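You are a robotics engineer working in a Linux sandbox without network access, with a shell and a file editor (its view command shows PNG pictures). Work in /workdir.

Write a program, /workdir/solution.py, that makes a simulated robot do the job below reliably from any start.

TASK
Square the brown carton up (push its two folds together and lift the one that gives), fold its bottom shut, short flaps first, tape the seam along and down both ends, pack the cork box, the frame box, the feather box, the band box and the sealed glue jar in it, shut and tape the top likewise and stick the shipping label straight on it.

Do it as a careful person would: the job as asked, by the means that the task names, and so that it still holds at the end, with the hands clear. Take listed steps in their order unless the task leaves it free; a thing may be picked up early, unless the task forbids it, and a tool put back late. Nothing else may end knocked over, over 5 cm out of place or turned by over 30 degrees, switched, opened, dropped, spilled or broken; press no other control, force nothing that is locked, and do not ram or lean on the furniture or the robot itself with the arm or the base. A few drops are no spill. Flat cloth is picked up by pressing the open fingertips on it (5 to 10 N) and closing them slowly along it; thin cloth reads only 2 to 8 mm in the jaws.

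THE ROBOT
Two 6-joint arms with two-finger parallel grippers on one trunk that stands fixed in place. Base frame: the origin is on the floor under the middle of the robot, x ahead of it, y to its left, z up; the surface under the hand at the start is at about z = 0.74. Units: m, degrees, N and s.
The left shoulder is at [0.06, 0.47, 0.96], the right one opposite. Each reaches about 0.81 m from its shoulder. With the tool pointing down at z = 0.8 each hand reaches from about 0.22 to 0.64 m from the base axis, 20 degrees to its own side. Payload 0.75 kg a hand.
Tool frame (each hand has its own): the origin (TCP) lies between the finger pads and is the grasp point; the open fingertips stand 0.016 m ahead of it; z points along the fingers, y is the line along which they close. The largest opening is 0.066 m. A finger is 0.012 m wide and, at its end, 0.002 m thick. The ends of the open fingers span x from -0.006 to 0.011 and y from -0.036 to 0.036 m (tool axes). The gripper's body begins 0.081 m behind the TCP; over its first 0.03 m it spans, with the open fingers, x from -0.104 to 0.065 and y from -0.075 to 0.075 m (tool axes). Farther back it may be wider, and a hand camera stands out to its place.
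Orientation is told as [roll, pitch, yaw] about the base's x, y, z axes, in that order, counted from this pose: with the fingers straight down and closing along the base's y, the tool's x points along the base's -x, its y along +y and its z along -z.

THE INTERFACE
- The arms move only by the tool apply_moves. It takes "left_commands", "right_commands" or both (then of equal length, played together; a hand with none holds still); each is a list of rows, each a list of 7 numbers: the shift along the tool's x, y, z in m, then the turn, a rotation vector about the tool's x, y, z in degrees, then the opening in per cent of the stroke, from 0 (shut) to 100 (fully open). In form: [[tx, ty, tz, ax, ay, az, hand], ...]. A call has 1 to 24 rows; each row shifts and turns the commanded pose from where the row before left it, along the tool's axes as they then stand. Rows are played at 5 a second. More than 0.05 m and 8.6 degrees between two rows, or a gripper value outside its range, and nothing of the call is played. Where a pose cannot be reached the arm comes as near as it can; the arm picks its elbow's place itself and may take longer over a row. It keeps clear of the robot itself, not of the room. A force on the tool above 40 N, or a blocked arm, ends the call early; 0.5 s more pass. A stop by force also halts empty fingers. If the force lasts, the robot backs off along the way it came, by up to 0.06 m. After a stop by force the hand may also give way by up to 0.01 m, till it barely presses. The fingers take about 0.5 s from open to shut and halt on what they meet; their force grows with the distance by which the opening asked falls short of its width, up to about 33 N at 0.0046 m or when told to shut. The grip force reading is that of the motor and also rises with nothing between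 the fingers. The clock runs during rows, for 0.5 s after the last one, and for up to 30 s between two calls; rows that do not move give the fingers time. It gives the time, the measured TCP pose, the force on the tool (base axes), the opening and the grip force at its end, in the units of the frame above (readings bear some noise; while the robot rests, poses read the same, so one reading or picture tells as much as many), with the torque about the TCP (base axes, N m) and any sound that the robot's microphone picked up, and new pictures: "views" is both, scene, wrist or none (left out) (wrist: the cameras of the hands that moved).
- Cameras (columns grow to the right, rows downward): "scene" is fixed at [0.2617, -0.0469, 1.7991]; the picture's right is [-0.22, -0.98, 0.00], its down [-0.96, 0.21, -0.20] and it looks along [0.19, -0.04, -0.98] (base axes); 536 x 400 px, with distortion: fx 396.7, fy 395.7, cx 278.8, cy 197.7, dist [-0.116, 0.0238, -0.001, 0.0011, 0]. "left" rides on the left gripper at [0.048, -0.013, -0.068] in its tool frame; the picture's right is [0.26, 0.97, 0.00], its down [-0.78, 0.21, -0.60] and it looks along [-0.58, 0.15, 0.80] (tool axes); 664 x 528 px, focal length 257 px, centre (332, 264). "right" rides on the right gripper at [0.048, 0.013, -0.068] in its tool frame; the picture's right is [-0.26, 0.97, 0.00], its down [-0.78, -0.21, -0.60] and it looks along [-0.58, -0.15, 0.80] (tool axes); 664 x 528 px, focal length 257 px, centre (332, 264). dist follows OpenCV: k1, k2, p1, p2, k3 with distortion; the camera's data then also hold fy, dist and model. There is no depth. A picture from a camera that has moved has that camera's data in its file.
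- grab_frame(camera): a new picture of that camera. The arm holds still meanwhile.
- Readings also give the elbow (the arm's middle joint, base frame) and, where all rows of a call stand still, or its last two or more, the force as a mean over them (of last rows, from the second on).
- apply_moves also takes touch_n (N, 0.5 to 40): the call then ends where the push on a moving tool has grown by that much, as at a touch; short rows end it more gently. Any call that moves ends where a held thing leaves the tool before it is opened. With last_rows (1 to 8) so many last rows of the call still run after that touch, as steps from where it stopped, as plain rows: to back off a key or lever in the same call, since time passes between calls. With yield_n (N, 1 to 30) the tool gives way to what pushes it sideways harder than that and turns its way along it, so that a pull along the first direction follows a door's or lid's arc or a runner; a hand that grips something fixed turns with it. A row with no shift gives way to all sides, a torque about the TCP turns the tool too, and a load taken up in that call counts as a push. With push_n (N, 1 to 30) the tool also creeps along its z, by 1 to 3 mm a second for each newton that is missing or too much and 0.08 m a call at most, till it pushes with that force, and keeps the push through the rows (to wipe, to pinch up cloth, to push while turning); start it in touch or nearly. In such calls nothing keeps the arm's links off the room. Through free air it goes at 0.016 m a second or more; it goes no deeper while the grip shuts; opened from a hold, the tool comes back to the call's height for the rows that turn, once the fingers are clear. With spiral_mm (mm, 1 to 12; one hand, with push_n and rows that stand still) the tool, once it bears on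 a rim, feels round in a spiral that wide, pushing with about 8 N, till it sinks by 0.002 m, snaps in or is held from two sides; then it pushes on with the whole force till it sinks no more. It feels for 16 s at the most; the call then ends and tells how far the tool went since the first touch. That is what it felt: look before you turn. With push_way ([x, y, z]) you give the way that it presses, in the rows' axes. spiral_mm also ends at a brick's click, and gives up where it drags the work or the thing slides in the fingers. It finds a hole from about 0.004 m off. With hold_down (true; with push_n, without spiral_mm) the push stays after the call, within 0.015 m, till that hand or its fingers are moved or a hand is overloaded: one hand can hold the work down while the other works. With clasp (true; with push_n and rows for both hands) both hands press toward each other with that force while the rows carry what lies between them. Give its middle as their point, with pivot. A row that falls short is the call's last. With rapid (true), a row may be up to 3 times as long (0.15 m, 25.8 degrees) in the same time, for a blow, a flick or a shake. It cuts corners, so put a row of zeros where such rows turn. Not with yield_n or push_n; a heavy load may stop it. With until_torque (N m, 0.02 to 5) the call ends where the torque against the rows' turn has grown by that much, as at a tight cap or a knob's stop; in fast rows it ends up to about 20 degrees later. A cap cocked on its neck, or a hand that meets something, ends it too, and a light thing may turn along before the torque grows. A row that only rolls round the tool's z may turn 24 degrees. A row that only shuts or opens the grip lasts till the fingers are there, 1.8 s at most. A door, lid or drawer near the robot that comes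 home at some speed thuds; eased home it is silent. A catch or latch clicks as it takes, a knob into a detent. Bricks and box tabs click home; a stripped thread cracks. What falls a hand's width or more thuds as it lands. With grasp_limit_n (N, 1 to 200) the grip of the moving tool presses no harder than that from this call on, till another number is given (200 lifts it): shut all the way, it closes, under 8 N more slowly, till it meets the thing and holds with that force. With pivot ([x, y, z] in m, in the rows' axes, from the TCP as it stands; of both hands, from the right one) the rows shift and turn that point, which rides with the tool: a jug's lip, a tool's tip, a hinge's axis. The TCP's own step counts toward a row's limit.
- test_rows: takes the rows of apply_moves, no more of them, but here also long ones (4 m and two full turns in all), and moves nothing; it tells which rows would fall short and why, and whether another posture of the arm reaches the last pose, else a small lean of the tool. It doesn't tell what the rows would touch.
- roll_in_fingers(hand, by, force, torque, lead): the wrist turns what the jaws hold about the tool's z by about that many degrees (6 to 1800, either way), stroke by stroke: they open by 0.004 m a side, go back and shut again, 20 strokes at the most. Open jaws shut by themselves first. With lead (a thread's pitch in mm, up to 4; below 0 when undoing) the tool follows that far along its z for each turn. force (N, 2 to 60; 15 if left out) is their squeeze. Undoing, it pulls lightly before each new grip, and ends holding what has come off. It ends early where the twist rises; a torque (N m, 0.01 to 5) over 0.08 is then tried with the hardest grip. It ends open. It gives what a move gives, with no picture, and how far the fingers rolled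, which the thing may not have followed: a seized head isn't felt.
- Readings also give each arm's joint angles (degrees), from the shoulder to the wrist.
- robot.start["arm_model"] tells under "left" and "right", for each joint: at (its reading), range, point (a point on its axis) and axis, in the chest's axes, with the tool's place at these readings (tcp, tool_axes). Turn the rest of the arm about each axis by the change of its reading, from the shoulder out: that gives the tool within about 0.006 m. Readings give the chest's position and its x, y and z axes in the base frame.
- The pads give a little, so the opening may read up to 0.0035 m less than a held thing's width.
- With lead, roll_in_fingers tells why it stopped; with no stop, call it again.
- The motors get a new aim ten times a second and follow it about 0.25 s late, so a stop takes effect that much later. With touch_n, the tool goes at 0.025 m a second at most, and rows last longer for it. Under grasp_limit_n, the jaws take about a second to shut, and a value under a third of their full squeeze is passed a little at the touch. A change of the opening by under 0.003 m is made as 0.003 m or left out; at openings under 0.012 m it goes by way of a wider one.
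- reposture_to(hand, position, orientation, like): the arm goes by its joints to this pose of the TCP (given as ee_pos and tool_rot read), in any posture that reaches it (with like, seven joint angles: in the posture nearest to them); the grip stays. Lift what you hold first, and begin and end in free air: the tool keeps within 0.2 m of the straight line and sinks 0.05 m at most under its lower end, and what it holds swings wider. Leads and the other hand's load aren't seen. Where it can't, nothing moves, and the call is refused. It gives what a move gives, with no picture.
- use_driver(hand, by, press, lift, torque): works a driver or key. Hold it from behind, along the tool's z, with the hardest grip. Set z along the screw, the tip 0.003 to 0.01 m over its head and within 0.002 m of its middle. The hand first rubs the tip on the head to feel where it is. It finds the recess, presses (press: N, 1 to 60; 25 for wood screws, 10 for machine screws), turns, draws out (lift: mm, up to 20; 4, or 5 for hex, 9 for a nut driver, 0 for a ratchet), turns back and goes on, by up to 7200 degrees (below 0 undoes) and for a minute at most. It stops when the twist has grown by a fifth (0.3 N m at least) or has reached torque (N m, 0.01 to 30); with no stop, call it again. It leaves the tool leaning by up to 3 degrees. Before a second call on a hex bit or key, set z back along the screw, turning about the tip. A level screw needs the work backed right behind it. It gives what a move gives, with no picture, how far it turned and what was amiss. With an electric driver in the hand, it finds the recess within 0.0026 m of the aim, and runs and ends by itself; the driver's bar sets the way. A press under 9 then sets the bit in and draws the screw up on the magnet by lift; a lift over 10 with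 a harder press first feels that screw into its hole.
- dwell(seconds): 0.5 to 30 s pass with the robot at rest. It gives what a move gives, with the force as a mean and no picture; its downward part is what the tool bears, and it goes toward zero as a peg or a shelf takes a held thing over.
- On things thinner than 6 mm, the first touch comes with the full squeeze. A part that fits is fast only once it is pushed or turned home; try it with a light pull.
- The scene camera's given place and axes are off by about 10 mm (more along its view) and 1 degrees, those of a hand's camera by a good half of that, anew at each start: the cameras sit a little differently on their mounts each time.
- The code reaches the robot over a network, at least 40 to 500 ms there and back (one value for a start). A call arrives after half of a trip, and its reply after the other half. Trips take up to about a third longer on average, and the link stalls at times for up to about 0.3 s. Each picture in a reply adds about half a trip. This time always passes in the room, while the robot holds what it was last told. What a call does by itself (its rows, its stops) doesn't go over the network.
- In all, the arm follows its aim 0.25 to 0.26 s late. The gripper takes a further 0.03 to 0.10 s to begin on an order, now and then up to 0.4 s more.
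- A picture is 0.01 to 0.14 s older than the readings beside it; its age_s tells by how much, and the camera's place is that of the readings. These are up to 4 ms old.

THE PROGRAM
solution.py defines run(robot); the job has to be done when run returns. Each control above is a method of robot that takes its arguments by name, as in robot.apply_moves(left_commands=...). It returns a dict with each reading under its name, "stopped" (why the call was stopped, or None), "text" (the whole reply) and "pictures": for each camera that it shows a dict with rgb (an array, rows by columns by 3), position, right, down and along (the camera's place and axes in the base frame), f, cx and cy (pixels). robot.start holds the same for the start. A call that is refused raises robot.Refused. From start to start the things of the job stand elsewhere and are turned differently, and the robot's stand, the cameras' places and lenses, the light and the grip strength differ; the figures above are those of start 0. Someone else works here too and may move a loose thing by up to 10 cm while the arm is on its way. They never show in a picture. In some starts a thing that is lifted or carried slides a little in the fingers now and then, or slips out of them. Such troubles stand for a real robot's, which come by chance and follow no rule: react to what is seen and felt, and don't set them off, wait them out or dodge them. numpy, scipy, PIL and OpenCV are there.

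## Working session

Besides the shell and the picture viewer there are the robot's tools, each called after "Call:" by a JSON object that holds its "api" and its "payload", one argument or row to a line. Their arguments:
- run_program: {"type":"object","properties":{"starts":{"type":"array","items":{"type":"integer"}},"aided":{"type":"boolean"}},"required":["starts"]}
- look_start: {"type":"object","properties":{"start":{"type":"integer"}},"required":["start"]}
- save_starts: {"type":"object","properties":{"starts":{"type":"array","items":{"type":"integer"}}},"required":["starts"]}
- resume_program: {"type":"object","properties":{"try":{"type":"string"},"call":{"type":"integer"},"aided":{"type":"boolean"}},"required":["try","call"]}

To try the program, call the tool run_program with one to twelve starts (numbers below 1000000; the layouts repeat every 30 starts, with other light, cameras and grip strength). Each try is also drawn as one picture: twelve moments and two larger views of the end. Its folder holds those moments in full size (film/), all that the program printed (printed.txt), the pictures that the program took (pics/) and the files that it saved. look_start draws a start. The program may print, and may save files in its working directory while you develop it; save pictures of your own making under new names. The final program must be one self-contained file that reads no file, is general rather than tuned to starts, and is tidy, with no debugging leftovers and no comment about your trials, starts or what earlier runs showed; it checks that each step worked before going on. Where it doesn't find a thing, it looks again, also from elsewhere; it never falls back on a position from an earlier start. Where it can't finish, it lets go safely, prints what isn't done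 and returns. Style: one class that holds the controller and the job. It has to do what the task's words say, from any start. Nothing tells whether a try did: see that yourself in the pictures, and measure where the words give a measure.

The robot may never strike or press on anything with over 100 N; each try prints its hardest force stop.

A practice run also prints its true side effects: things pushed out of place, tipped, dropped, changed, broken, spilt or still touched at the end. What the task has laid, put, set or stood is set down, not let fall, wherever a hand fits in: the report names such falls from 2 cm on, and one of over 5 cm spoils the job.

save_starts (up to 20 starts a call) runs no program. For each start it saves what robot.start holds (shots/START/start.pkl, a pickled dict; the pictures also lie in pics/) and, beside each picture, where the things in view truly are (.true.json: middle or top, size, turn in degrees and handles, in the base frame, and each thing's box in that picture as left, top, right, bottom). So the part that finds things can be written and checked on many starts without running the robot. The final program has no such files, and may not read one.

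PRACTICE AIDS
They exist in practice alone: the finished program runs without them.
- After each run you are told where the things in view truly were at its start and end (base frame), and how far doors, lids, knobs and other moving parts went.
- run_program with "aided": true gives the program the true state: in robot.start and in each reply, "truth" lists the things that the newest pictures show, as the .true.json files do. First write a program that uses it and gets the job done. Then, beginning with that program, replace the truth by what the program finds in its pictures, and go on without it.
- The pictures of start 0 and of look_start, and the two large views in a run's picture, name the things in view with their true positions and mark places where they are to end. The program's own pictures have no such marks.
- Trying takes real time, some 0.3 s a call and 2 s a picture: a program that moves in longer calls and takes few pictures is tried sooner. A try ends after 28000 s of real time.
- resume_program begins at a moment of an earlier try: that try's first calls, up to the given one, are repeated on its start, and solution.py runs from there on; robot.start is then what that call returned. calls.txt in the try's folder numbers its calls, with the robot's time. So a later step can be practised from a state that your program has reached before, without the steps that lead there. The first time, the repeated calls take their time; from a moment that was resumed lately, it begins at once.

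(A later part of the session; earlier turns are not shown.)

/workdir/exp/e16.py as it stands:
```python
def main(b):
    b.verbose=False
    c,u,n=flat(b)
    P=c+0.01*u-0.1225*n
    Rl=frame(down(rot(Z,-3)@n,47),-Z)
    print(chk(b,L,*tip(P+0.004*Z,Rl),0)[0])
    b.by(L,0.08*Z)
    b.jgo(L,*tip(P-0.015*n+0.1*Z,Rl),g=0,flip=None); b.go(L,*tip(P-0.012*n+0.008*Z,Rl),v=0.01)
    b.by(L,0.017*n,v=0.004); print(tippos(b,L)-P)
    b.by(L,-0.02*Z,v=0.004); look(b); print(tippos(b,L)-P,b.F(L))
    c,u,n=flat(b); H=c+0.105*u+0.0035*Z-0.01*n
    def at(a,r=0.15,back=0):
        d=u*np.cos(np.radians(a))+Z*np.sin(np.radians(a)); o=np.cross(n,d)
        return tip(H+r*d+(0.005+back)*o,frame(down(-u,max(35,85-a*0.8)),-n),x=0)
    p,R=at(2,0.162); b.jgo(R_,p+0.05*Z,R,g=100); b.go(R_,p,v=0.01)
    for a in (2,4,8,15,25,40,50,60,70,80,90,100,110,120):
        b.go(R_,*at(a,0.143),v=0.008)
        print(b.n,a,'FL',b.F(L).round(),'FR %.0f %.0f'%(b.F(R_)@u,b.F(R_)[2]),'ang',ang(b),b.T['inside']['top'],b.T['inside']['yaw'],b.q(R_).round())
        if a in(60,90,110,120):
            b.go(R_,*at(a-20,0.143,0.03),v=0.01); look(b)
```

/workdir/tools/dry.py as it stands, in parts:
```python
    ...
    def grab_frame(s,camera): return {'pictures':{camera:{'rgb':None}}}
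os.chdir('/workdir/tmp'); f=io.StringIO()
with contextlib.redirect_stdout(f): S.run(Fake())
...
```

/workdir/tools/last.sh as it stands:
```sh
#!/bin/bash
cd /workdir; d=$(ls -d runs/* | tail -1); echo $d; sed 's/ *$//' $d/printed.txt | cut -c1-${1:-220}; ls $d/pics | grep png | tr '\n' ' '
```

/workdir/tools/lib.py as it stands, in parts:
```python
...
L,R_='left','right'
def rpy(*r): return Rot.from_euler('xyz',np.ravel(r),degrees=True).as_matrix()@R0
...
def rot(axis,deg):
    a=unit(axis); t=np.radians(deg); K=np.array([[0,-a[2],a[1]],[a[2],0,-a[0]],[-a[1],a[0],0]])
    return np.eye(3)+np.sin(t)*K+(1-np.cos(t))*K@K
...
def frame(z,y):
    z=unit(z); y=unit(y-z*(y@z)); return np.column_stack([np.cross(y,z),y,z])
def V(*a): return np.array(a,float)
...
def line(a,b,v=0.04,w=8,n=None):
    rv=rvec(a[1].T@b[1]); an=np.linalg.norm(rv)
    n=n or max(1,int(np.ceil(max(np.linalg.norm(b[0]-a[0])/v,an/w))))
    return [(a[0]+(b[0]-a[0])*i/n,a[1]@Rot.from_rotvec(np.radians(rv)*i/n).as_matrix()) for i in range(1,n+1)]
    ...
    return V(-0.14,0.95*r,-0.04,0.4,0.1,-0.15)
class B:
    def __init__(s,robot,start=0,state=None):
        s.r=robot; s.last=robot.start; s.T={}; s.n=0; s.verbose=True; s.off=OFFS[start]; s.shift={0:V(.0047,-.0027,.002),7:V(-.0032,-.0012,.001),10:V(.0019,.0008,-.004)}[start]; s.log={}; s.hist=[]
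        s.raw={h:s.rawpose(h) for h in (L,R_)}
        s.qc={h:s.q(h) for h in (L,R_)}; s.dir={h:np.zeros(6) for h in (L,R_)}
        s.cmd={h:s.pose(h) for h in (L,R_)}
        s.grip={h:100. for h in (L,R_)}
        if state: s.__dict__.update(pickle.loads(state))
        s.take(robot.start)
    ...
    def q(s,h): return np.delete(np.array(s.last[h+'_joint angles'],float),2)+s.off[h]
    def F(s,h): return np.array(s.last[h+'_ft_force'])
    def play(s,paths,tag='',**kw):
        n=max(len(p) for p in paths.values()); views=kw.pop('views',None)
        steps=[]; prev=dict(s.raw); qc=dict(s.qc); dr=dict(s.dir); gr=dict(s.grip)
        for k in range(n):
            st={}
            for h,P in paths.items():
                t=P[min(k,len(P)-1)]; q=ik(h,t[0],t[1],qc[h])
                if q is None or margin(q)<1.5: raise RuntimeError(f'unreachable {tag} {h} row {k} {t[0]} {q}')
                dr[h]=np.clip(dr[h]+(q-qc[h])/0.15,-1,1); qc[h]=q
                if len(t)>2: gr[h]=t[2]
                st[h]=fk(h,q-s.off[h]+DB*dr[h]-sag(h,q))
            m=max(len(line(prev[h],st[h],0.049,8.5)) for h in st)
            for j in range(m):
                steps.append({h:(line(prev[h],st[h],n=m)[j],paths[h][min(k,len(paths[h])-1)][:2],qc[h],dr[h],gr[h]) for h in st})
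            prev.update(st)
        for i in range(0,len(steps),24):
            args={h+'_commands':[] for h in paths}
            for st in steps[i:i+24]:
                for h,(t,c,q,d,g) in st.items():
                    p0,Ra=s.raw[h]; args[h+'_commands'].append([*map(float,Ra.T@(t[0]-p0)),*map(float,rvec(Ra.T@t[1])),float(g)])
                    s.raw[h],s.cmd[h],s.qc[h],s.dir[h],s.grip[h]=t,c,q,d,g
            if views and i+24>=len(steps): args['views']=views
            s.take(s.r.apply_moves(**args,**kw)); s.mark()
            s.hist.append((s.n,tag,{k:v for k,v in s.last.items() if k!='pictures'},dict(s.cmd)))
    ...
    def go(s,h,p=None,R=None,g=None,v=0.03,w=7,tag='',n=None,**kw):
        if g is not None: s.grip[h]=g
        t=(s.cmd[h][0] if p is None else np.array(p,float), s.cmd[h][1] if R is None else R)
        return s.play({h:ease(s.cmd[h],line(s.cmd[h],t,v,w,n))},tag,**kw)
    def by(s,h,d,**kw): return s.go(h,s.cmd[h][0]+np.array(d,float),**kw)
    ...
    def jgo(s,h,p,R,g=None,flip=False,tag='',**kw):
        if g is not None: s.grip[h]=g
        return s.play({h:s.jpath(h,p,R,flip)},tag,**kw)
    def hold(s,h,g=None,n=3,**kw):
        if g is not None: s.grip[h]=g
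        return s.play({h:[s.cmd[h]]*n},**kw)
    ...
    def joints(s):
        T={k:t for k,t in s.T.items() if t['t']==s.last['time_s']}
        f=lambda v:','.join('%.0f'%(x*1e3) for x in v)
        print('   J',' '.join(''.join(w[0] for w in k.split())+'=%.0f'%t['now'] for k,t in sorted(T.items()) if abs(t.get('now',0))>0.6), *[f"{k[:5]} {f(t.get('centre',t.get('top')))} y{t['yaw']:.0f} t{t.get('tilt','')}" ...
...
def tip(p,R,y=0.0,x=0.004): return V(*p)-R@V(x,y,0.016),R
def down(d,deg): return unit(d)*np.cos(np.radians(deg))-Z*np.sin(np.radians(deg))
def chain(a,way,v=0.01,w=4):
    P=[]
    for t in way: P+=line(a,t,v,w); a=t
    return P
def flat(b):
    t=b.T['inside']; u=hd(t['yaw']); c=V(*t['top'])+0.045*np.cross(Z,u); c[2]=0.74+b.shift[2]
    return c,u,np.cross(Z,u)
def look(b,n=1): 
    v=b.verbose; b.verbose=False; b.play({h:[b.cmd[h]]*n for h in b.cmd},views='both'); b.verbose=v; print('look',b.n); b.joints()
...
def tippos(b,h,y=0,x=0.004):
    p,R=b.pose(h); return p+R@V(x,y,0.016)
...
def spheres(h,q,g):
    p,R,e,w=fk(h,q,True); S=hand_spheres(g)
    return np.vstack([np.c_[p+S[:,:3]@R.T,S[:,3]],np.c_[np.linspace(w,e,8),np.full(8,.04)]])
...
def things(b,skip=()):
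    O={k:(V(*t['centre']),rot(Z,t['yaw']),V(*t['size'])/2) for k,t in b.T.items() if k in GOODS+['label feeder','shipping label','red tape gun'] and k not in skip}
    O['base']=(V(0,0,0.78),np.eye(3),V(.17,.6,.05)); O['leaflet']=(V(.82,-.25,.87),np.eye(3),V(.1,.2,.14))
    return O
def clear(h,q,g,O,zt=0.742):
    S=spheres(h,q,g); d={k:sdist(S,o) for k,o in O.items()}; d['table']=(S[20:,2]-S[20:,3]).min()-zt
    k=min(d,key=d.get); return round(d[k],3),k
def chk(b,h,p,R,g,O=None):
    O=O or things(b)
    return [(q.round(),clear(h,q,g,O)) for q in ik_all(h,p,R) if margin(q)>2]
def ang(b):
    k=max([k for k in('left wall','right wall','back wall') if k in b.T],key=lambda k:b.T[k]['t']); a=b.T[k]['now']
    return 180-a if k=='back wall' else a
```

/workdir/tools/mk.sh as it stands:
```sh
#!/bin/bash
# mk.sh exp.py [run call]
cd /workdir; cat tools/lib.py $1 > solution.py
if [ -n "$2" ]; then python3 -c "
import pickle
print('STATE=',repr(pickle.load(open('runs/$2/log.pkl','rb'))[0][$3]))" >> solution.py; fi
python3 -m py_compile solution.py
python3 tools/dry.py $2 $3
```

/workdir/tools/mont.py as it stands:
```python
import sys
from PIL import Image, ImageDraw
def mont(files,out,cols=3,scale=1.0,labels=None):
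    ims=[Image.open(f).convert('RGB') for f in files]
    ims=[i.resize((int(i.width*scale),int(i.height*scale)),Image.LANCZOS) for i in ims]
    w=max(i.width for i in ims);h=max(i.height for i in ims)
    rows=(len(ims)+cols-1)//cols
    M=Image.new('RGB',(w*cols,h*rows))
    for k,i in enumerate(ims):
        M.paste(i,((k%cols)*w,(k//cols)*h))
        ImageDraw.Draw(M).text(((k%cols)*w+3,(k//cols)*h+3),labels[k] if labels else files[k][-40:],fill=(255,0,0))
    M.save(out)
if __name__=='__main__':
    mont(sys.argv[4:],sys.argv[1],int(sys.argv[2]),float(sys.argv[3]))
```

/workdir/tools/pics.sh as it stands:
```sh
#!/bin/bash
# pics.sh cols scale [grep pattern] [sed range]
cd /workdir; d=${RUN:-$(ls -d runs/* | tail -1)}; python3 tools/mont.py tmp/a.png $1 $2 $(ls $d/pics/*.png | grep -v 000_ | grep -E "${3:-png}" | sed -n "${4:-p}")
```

```bash
cd /workdir && sed -i "s/O\['base'\]=(V(0,0,0.78),np.eye(3),V(.17,.6,.05))/O['base']=(V(0,0,0.8),np.eye(3),V(.187,.6,.035))/" tools/lib.py
python3 - <<'E'
s=open('exp/e16.py').read()
s=s.replace("""    c,u,n=flat(b)
    P=""","""    c,u,n=flat(b)
    Rr=frame(down(-u,80),-n); m=c+0.075*u
    b.jgo(R_,*tip(m+0.05*Z,Rr),g=100); b.go(R_,*tip(m+0.004*Z,Rr),v=0.01); print(b.F(R_)); p0=tippos(b,R_)
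    b.by(R_,V(0.04,-0.05,0),v=0.008); print(b.F(R_),tippos(b,R_)-p0,flat(b)[0]-c); b.by(R_,V(-0.03,-0.1,0.12)); b.joints()
    c,u,n=flat(b)
    P=""").replace("Rl=frame(down(rot(Z,-3)@n,47),-Z)","Rl=rot(n,-20)@frame(down(n,50),Z)")
s=s.replace("if a in(60,","if a==15 and ang(b)<5 and b.last['truth']: look(b); return\n        if a in(60,").replace(",b.q(R_).round())",")")
open('exp/e16.py','w').write(s)
E
V=1 tools/mk.sh exp/e16.py 019_start0 27 | grep -E 'ERR|array' | cut -c1-150
```

```text
DRY (array([ 74.,  47.,  90., -80.,  23.,  44.]), (np.float64(-0.012), 'base'))
```

Call:
{"api": "resume_program", "payload": {
  "try": "019_start0",
  "call": 27,
  "aided": true
}}

```text
start 0: the program ran to its end; ended at 90 s after 18 calls; force stops 0; side effects: order carton back is still touched; order carton left bottom is still touched; order carton front bottom is still touched; picture: runs/027_start0/film.png
truly, at the start (base frame, m): brown carton middle [0.39, -0.174, 0.742], turned -68.0 degrees; cork box middle [0.325, 0.031, 0.753], turned 174.0 degrees; brown carton inside top [0.348, -0.191, 0.818], turned -68.0 degrees; frame box middle [0.448, 0.032, 0.76], turned 171.0 degrees; feather box middle [0.336, 0.216, 0.755], turned 150.0 degrees; band box middle [0.481, 0.24, 0.754], turned 179.0 degrees; sealed glue jar middle [0.467, 0.149, 0.759], turned -27.0 degrees; shipping label middle [0.568, 0.125, 0.815], turned -110.0 degrees; brown carton left bottom flap middle [0.3, -0.178, 0.748], turned to 0.0 degrees (shut 90.0, open 0.0); brown carton left wall middle [0.378, -0.146, 0.748], turned to 2.0 degrees (shut 90.0, open 0.0); brown carton front bottom flap middle [0.307, -0.208, 0.742], turned to 0.0 degrees (shut 90.0, open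 0.0); brown carton left top flap middle [0.457, -0.115, 0.748], turned to 0.0 degrees (shut 90.0, open 0.0); brown carton front top flap middle [0.472, -0.141, 0.742], turned to 0.0 degrees (shut 90.0, open 0.0); brown carton back bottom flap middle [0.363, -0.347, 0.751], turned to 0.0 degrees (shut 90.0, open 0.0); brown carton back wall middle [0.446, -0.313, 0.751], turned to 178.0 degrees (shut 90.0, open 0.0); label feeder middle [0.593, 0.116, 0.777], turned -110.0 degrees
truly, at the end (base frame, m): cork box middle [0.315, 0.128, 0.753], turned 159.0 degrees; brown carton inside top [0.413, -0.128, 0.835], turned -112.0 degrees; frame box middle [0.393, 0.291, 0.76], turned 172.0 degrees; feather box middle [0.336, 0.216, 0.755], turned 150.0 degrees; band box middle [0.481, 0.24, 0.754], turned 179.0 degrees; sealed glue jar middle [0.467, 0.149, 0.759], turned -27.0 degrees; shipping label middle [0.568, 0.125, 0.815], turned -110.0 degrees; brown carton front bottom flap middle [0.389, -0.118, 0.75], turned to -0.0 degrees (shut 90.0, open 0.0); brown carton left bottom flap middle [0.402, -0.091, 0.757], turned to 0.4 degrees (shut 90.0, open 0.0); brown carton right wall middle [0.401, -0.317, 0.772], turned to 2.1 degrees (shut 90.0, open 0.0); brown carton back wall middle [0.411, -0.288, 0.779], turned to 177.9 degrees (shut 90.0, open 0.0); brown carton right bottom flap middle [0.324, -0.286, 0.754], turned to 0.0 degrees (shut 90.0, open 0.0); brown carton back bottom flap middle [0.331, -0.256, 0.759], turned to 0.0 degrees (shut 90.0, open 0.0); brown carton left wall middle [0.479, -0.122, 0.776], turned to 2.1 degrees (shut 90.0, open 0.0); brown carton back top flap middle [0.491, -0.321, 0.798], turned to 0.0 degrees (shut 90.0, open 0.0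); red tape gun middle [0.476, -0.519, 0.769], turned 13.0 degrees
truly, parts that move: brown carton left bottom flap turns from 90 (shut) to 0 (open) degrees: 0 at the start, 0 to 0.4 on the way, 0.4 at the end; brown carton left wall turns from 90 (shut) to 0 (open) degrees: 2 at the start, 2 to 2.2 on the way, 2.1 at the end; brown carton front bottom flap turns from 90 (shut) to 0 (open) degrees: 0 at the start, 0 to 0.1 on the way, -0 at the end; brown carton left top flap turns from 90 (shut) to 0 (open) degrees: 0 at the start, 0 to 0 on the way, 0 at the end; brown carton front top flap turns from 90 (shut) to 0 (open) degrees: 0 at the start, 0 to 0.1 on the way, 0.1 at the end; brown carton back bottom flap turns from 90 (shut) to 0 (open) degrees: 0 at the start, 0 to 0 on the way, 0 at the end; brown carton back wall turns from 90 (shut) to 0 (open) degrees: 178 at the start, 177.8 to 178 on the way, 177.9 at the end; brown carton back top flap turns from 90 (shut) to 0 (open) degrees: 0 at the start, 0 to 0 on the way, 0 at the end
```

```bash
cd /workdir && tools/last.sh 210; tools/pics.sh 3 0.8 'scene'
```

```text
runs/027_start0
[-0.7 -2.9 20.4]
[-8.8  1.3 14.5] [ 0.0392 -0.04    0.0012] [ 0.039 -0.038  0.   ]
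   J bw=178 lw=2 insid 417,-138,820 y-111 t
(array([ 71.,  55.,  72., -58.,  22.,  16.]), (np.float64(0.026), 'table'))
[ 0.0041 -0.0014  0.0081]
look 38
   J bw=178 lw=2 insid 431,-145,821 y-114 t
[ 0.0079 -0.0091  0.0046] [-4.9 11.  13.7]
41 2 FL [-5. 11. 14.] FR 16 6 ang 2.0 [0.4327, -0.1407, 0.821] -113.0
42 4 FL [-7. 11. 14.] FR 4 -4 ang 2.2 [0.4307, -0.1377, 0.823] -113.0
43 8 FL [-5. 12. 14.] FR 5 -5 ang 2.1 [0.4267, -0.1357, 0.828] -113.0
44 15 FL [-4. 12. 12.] FR 4 -5 ang 2.1 [0.4177, -0.1307, 0.837] -112.0
look 45
   J bw=178 lw=2 rw=2 insid 418,-131,837 y-112 t

037_left.png 037_right.png 037_scene.png 052_left.png 052_right.png 052_scene.png 060_left.png 060_right.png 060_scene.png 
```

```bash
cd /workdir && cat > exp/e18.py <<'E'
def main(b):
    b.verbose=False
    c,u,n=flat(b); H=c+0.105*u+0.0035*Z-0.09*n
    def at(a,r=0.15,back=0):
        d=u*np.cos(np.radians(a))+Z*np.sin(np.radians(a)); o=np.cross(n,d)
        return tip(H+r*d+(0.005+back)*o,frame(down(-u,max(35,72-a*0.8)),-n),x=0)
    p,R=at(4,0.165); print(chk(b,R_,p,R,0)[0]); b.jgo(R_,p+0.05*Z,R,g=0); b.go(R_,p,v=0.01)
    for a in (3,5,8,15,25,40,50,60,70,80,90,100,110,120):
        b.go(R_,*at(a,0.137),v=0.008)
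        print(b.n,a,'FL',b.F(L).round(),'FR %.0f %.0f'%(b.F(R_)@u,b.F(R_)[2]),end=''); b.joints()
        if a==15 and ang(b)<5 and b.last['truth']: look(b); return
        if a in(60,90,110,120):
            b.go(R_,*at(a-20,0.137,0.03),v=0.01); look(b)
E
V=1 tools/mk.sh exp/e18.py 027_start0 38 | grep -E 'ERR|array' | cut -c1-150
```

```text
DRY (array([   8.,   11.,  155.,   81.,   18., -137.]), (np.float64(0.006), 'base'))
```

Call:
{"api": "resume_program", "payload": {
  "try": "027_start0",
  "call": 38,
  "aided": true
}}

```text
start 0: the program ran to its end; ended at 125 s after 24 calls; force stops 0; side effects: order carton right bottom is still touched; order carton front bottom is still touched; picture: runs/028_start0/film.png
truly, at the start (base frame, m): brown carton middle [0.39, -0.174, 0.742], turned -68.0 degrees; cork box middle [0.325, 0.031, 0.753], turned 174.0 degrees; brown carton inside top [0.348, -0.191, 0.818], turned -68.0 degrees; frame box middle [0.448, 0.032, 0.76], turned 171.0 degrees; feather box middle [0.336, 0.216, 0.755], turned 150.0 degrees; band box middle [0.481, 0.24, 0.754], turned 179.0 degrees; sealed glue jar middle [0.467, 0.149, 0.759], turned -27.0 degrees; shipping label middle [0.568, 0.125, 0.815], turned -110.0 degrees; brown carton left bottom flap middle [0.3, -0.178, 0.748], turned to 0.0 degrees (shut 90.0, open 0.0); brown carton left wall middle [0.378, -0.146, 0.748], turned to 2.0 degrees (shut 90.0, open 0.0); brown carton front bottom flap middle [0.307, -0.208, 0.742], turned to 0.0 degrees (shut 90.0, open 0.0); brown carton left top flap middle [0.457, -0.115, 0.748], turned to 0.0 degrees (shut 90.0, open 0.0); brown carton front top flap middle [0.472, -0.141, 0.742], turned to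 0.0 degrees (shut 90.0, open 0.0); brown carton back bottom flap middle [0.363, -0.347, 0.751], turned to 0.0 degrees (shut 90.0, open 0.0); brown carton back wall middle [0.446, -0.313, 0.751], turned to 178.0 degrees (shut 90.0, open 0.0); label feeder middle [0.593, 0.116, 0.777], turned -110.0 degrees
truly, at the end (base frame, m): brown carton middle [0.479, -0.148, 0.742], turned -111.0 degrees; cork box middle [0.315, 0.128, 0.753], turned 159.0 degrees; brown carton inside top [0.437, -0.132, 0.818], turned -111.0 degrees; frame box middle [0.393, 0.291, 0.76], turned 172.0 degrees; feather box middle [0.336, 0.216, 0.755], turned 150.0 degrees; band box middle [0.481, 0.24, 0.754], turned 179.0 degrees; sealed glue jar middle [0.467, 0.149, 0.759], turned -27.0 degrees; shipping label middle [0.568, 0.125, 0.815], turned -110.0 degrees; brown carton front bottom flap middle [0.396, -0.116, 0.742], turned to -0.0 degrees (shut 90.0, open 0.0); brown carton right bottom flap middle [0.358, -0.224, 0.818], turned to 2.9 degrees (shut 90.0, open 0.0); brown carton back bottom flap middle [0.389, -0.134, 0.895], turned to -0.9 degrees (shut 90.0, open 0.0); brown carton right wall middle [0.437, -0.256, 0.818], turned to 82.7 degrees (shut 90.0, open 0.0); brown carton left bottom flap middle [0.434, -0.026, 0.818], turned to 0.0 degrees (shut 90.0, open 0.0); brown carton back wall middle [0.472, -0.165, 0.894], turned to 97.3 degrees (shut 90.0, open 0.0); brown carton left wall middle [0.513, -0.057, 0.818], turned to 82.7 degrees (shut 90.0, open 0.0); brown carton right top flap middle [0.516, -0.287, 0.818], turned to 0.0 degrees (shut 90.0, open 0.0)
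truly, parts that move: brown carton left bottom flap turns from 90 (shut) to 0 (open) degrees: 0 at the start, 0 to 0 on the way, 0 at the end; brown carton left wall turns from 90 (shut) to 0 (open) degrees: 2 at the start, 2 to 113.7 on the way, 82.7 at the end; brown carton front bottom flap turns from 90 (shut) to 0 (open) degrees: 0 at the start, -1 to 1.3 on the way, -0 at the end; brown carton left top flap turns from 90 (shut) to 0 (open) degrees: 0 at the start, 0 to 0 on the way, 0 at the end; brown carton front top flap turns from 90 (shut) to 0 (open) degrees: 0 at the start, 0 to 0.1 on the way, 0.1 at the end; brown carton back bottom flap turns from 90 (shut) to 0 (open) degrees: 0 at the start, -0.9 to 0 on the way, -0.9 at the end; brown carton back wall turns from 90 (shut) to 0 (open) degrees: 178 at the start, 66.3 to 178 on the way, 97.3 at the end; brown carton back top flap turns from 90 (shut) to 0 (open) degrees: 0 at the start, 0 to 0 on the way, 0 at the end
```

```bash
cd /workdir && tools/last.sh 210; tools/pics.sh 3 0.8 'scene'
```

```text
runs/028_start0
(array([   8.,   11.,  155.,   81.,   18., -137.]), (np.float64(0.006), 'base'))
41 3 FL [-2.  9. 12.] FR 24 21   J bw=177 lw=3 insid 436,-141,821 y-113 t
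42 5 FL [-3. 13. 15.] FR 7 -4   J bw=175 lw=5 insid 437,-141,821 y-113 t
43 8 FL [-3. 10. 13.] FR 6 -5   J bw=172 lw=8 insid 438,-140,821 y-113 t
44 15 FL [-1. 10. 11.] FR 6 -4   J bw=165 fbf=1 lw=15 insid 437,-139,821 y-113 t
45 25 FL [-1.  9. 12.] FR 6 -3   J bbf=-1 bw=156 fbf=1 lw=24 insid 437,-138,821 y-113 t
46 40 FL [-2.  8. 13.] FR -0 -1   J bbf=-1 bw=142 fbf=1 lw=38 insid 437,-138,822 y-113 t
47 50 FL [-0.  7. 12.] FR 3 -6   J bbf=-1 bw=133 fbf=-1 lw=47 insid 440,-139,821 y-113 t
48 60 FL [-1.  6. 10.] FR 2 -7   J bbf=-1 bw=124 fbf=-1 lw=56 insid 440,-139,821 y-113 t
look 50
   J bbf=-1 bw=153 lw=27 rbf=2 rw=27 insid 439,-139,821 y-113 t
51 70 FL [-2.  7. 12.] FR 3 -6   J bbf=-1 bw=114 lw=66 rbf=4 rw=66 insid 440,-139,821 y-113 t
52 80 FL [-1.  6. 11.] FR 6 1   J bbf=-1 bw=105 lw=75 rbf=4 rw=75 insid 440,-139,821 y-113 t
53 90 FL [-1.  6. 11.] FR 5 2   J bbf=-1 bw=95 lw=85 rbf=4 rw=85 insid 440,-139,821 y-113 t
look 55
   J bbf=-1 bw=126 lw=54 rbf=3 rw=54 insid 440,-139,821 y-113 t
56 100 FL [-1.  8. 13.] FR 7 2   J bbf=-1 bw=86 lw=94 rbf=4 rw=94 insid 442,-135,821 y-111 t
57 110 FL [-0.  7. 14.] FR 6 2   J bbf=-1 bw=76 lw=104 rbf=4 rw=104 insid 442,-135,820 y-111 t
look 59
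   J bbf=-1 bw=107 lw=73 rbf=3 rw=73 insid 442,-135,821 y-111 t
60 120 FL [-2.  7. 13.] FR 6 2   J bbf=-1 bw=66 lw=114 rbf=3 rw=114 insid 442,-135,820 y-111 t
look 62
   J bbf=-1 bw=97 lw=83 rbf=3 rw=83 insid 442,-135,820 y-111 t

053_left.png 053_right.png 053_scene.png 068_left.png 068_right.png 068_scene.png 074_left.png 074_right.png 074_scene.png 079_left.png 079_right.png 079_scene.png 082_left.png 082_right.png 082_scene.png 
```

```bash
cd /workdir && cat > exp/e19.py <<'E'
def main(b):
    b.verbose=False
    c,u,n=flat(b); H=c+0.105*u+0.0035*Z-0.085*n
    def at(a,r=0.15,back=0):
        d=u*np.cos(np.radians(a))+Z*np.sin(np.radians(a)); o=np.cross(n,d)
        return tip(H+r*d+(0.005+back)*o,frame(down(-u,max(35,72-a*0.8,a-95)),-n),x=0)
    for a in (85,70,55,40,55,70,90,110,125,140,120,100,85,70,55,70,90,110,125,140,155,140,120,100,85,70):
        b.go(R_,*at(a,0.13),v=0.012)
        print(b.n,a,ang(b),b.T['right bottom flap']['now'],b.T['inside']['yaw'],end=' | ')
    for i in range(3):
        b.hold(R_,n=24); print(ang(b))
    look(b)
E
V=1 tools/mk.sh exp/e19.py 028_start0 62 | grep -E 'ERR|array' | cut -c1-150
```

```text
(no output)
```

Call:
{"api": "resume_program", "payload": {
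  "try": "028_start0",
  "call": 62,
  "aided": true
}}

```text
start 0: the program ran to its end; ended at 187 s after 30 calls; force stops 0; side effects: order carton right bottom is still touched; picture: runs/029_start0/film.png
truly, at the start (base frame, m): brown carton middle [0.39, -0.174, 0.742], turned -68.0 degrees; cork box middle [0.325, 0.031, 0.753], turned 174.0 degrees; brown carton inside top [0.348, -0.191, 0.818], turned -68.0 degrees; frame box middle [0.448, 0.032, 0.76], turned 171.0 degrees; feather box middle [0.336, 0.216, 0.755], turned 150.0 degrees; band box middle [0.481, 0.24, 0.754], turned 179.0 degrees; sealed glue jar middle [0.467, 0.149, 0.759], turned -27.0 degrees; shipping label middle [0.568, 0.125, 0.815], turned -110.0 degrees; brown carton left bottom flap middle [0.3, -0.178, 0.748], turned to 0.0 degrees (shut 90.0, open 0.0); brown carton left wall middle [0.378, -0.146, 0.748], turned to 2.0 degrees (shut 90.0, open 0.0); brown carton front bottom flap middle [0.307, -0.208, 0.742], turned to 0.0 degrees (shut 90.0, open 0.0); brown carton left top flap middle [0.457, -0.115, 0.748], turned to 0.0 degrees (shut 90.0, open 0.0); brown carton front top flap middle [0.472, -0.141, 0.742], turned to 0.0 degrees (shut 90.0, open 0.0); brown carton back bottom flap middle [0.363, -0.347, 0.751], turned to 0.0 degrees (shut 90.0, open 0.0); brown carton back wall middle [0.446, -0.313, 0.751], turned to 178.0 degrees (shut 90.0, open 0.0); label feeder middle [0.593, 0.116, 0.777], turned -110.0 degrees
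truly, at the end (base frame, m): brown carton middle [0.531, -0.07, 0.742], turned -130.0 degrees; cork box middle [0.315, 0.128, 0.753], turned 159.0 degrees; frame box middle [0.393, 0.291, 0.76], turned 172.0 degrees; feather box middle [0.336, 0.216, 0.755], turned 150.0 degrees; band box middle [0.481, 0.24, 0.754], turned 179.0 degrees; sealed glue jar middle [0.467, 0.149, 0.759], turned -27.0 degrees; shipping label middle [0.568, 0.125, 0.815], turned -110.0 degrees; brown carton right bottom flap middle [0.398, -0.097, 0.818], turned to 1.5 degrees (shut 90.0, open 0.0); brown carton right wall middle [0.462, -0.152, 0.819], turned to 89.5 degrees (shut 90.0, open 0.0); brown carton front bottom flap middle [0.463, -0.013, 0.742], turned to -0.0 degrees (shut 90.0, open 0.0); brown carton right top flap middle [0.527, -0.207, 0.818], turned to 0.0 degrees (shut 90.0, open 0.0); brown carton back bottom flap middle [0.463, -0.013, 0.896], turned to -0.8 degrees (shut 90.0, open 0.0); brown carton back wall middle [0.53, -0.071, 0.895], turned to 90.5 degrees (shut 90.0, open 0.0); brown carton front top flap middle [0.599, -0.127, 0.742], turned to 0.2 degrees (shut 90.0, open 0.0); brown carton left bottom flap middle [0.534, 0.066, 0.819], turned to 0.3 degrees (shut 90.0, open 0.0); brown carton back top flap middle [0.598, -0.128, 0.895], turned to 0.0 degrees (shut 90.0, open 0.0)
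truly, parts that move: brown carton left bottom flap turns from 90 (shut) to 0 (open) degrees: 0 at the start, 0 to 0.3 on the way, 0.3 at the end; brown carton left wall turns from 90 (shut) to 0 (open) degrees: 2 at the start, 2 to 113.7 on the way, 85.5 at the end; brown carton front bottom flap turns from 90 (shut) to 0 (open) degrees: 0 at the start, -1 to 1.3 on the way, -0 at the end; brown carton left top flap turns from 90 (shut) to 0 (open) degrees: 0 at the start, 0 to 0 on the way, 0 at the end; brown carton front top flap turns from 90 (shut) to 0 (open) degrees: 0 at the start, 0 to 0.2 on the way, 0.2 at the end; brown carton back bottom flap turns from 90 (shut) to 0 (open) degrees: 0 at the start, -0.9 to 0 on the way, -0.8 at the end; brown carton back wall turns from 90 (shut) to 0 (open) degrees: 178 at the start, 45 to 178 on the way, 90.5 at the end; brown carton back top flap turns from 90 (shut) to 0 (open) degrees: 0 at the start, 0 to 0 on the way, 0 at the end
```

```bash
cd /workdir && tools/last.sh 1210; tools/pics.sh 3 0.8 'png' '4,6p'
```

```text
runs/029_start0
63 85 84.3 2.9 -111.0 | 64 70 70.9 2.1 -111.0 | 65 55 55.6 1.5 -111.0 | 66 40 52.6 1.4 -111.0 | 67 55 56.5 1.4 -111.0 | 68 70 70.5 1.4 -111.0 | 69 90 89.8 1.4 -111.0 | 70 110 109.0 1.4 -111.0 | 71 125 123.8 1.6 -111.0 | 72 140 135.0 2.7 -109.0 | 73 120 113.2 2.2 -111.0 | 74 100 92.9 1.8 -111.0 | 75 85 80.0 1.5 -111.0 | 76 70 79.9 1.5 -111.0 | 77 55 79.9 1.5 -111.0 | 78 70 79.9 1.5 -111.0 | 79 90 80.5 1.5 -113.0 | 80 110 85.5 1.5 -113.0 | 81 125 89.9 1.5 -113.0 | 82 140 90.1 1.5 -113.0 | 83 155 89.7 1.5 -130.0 | 84 140 89.6 1.5 -130.0 | 85 120 89.6 1.5 -130.0 | 86 100 89.6 1.5 -130.0 | 87 85 89.6 1.5 -130.0 | 88 70 89.6 1.5 -130.0 | 89.6
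89.5
89.5
look 92
   J bbf=-1 bw=90 rbf=2 rw=90

086_left.png 086_right.png 086_scene.png 123_left.png 123_right.png 123_scene.png 
```

```bash
cd /workdir
python3 - <<'E'
s=open('tools/lib.py').read()
s=s.replace("""            m=max(len(line(prev[h]""","""            if DRY:
                A,C=spheres(L,qc[L],gr[L]),spheres(R_,qc[R_],gr[R_]); w=[(round((np.linalg.norm(A[:,None,:3]-C[None,:,:3],axis=2)-A[:,None,3]-C[None,:,3]).min()-0.012,3),'hands')]
                w+=[clear(h,qc[h],gr[h],things(s))+(h,) for h in paths]; worst=min([worst]+w)
            m=max(len(line(prev[h]""").replace("steps=[]; prev=","worst=(0,); steps=[]; prev=").replace("""        for i in range(0,len(steps),24):""","""        if worst[0]<0: print('ERR clearance',s.n+1,worst)
        for i in range(0,len(steps),24):""").replace("class B:","DRY=False\nclass B:")
s+='''
def body(b):
    """pose of the carton from the truth: front wall centre and axes (u along the length, w to the back wall, t to the top)"""
    return b.T['inside']
'''
open('tools/lib.py','w').write(s)
s=open('tools/dry.py').read().replace("os.chdir","S.DRY=True; os.chdir"); open('tools/dry.py','w').write(s)
E
cat > exp/e20.py <<'E'
def main(b):
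    b.verbose=False
    c,u,n=flat(b); H=c+0.105*u+0.0035*Z
    def at(a,r=0.15,back=0,k=None):
        d=u*np.cos(np.radians(a))+Z*np.sin(np.radians(a)); o=np.cross(n,d); k=np.clip((a-30)/60,0,1) if k is None else k
        return tip(H+r*d+(0.005+back)*o+n*(-0.09+0.07*k),rot(Z,15*k)@frame(down(-u,max(35,72-a*0.8,a-80)),-n),x=0)
    p,R=at(4,0.168); b.jgo(R_,p+0.05*Z,R,g=0); b.go(R_,p,v=0.01)
    b.go(R_,*at(4.5,0.14),v=0.008)
    for A in ((6,9,12,16),(22,30,40,50,60,70,80,90),(100,110,120),(130,140),(147,)):
        b.play({R_:chain(b.cmd[R_],[at(a,0.137) for a in A])})
        print(b.n,A[-1],'FL',b.F(L).round(),'FR %.0f %.0f'%(b.F(R_)@u,b.F(R_)[2]),end=''); look(b)
    b.play({R_:chain(b.cmd[R_],[at(a,0.137,k=1) for a in (135,120,105,90,75)])}); look(b)
    b.by(L,0.02*Z-0.015*n); b.by(L,0.05*Z-0.02*n-0.03*u); b.by(L,0.12*Z); b.jgo(L,V(0.3,0.25,1.0),rpy(0,0,-60)); b.by(R_,0.08*Z); look(b)
    c,u,n=flat(b); G=c+0.107*u+0.078*Z-0.112*n; R=frame(down(n,45),-u)
    b.jgo(R_,G-0.04*n+0.12*Z,R,g=50); b.go(R_,G-0.04*R[:,2]); b.go(R_,G,v=0.01); b.hold(R_,0,2); look(b)
    R1=rot(u,-90)@R; G1=G.copy(); G1[2]=0.742+0.165
    b.go(R_,G+0.04*Z,v=0.01); b.joints(); b.go(R_,G1+0.05*Z+0.05*n,R1,v=0.01,w=5); look(b)
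    print({k:t.get('centre') for k,t in b.T.items() if 'wall' in k or k=='brown carton'})
E
tools/mk.sh exp/e20.py 027_start0 38
```

```text
(no output)
```

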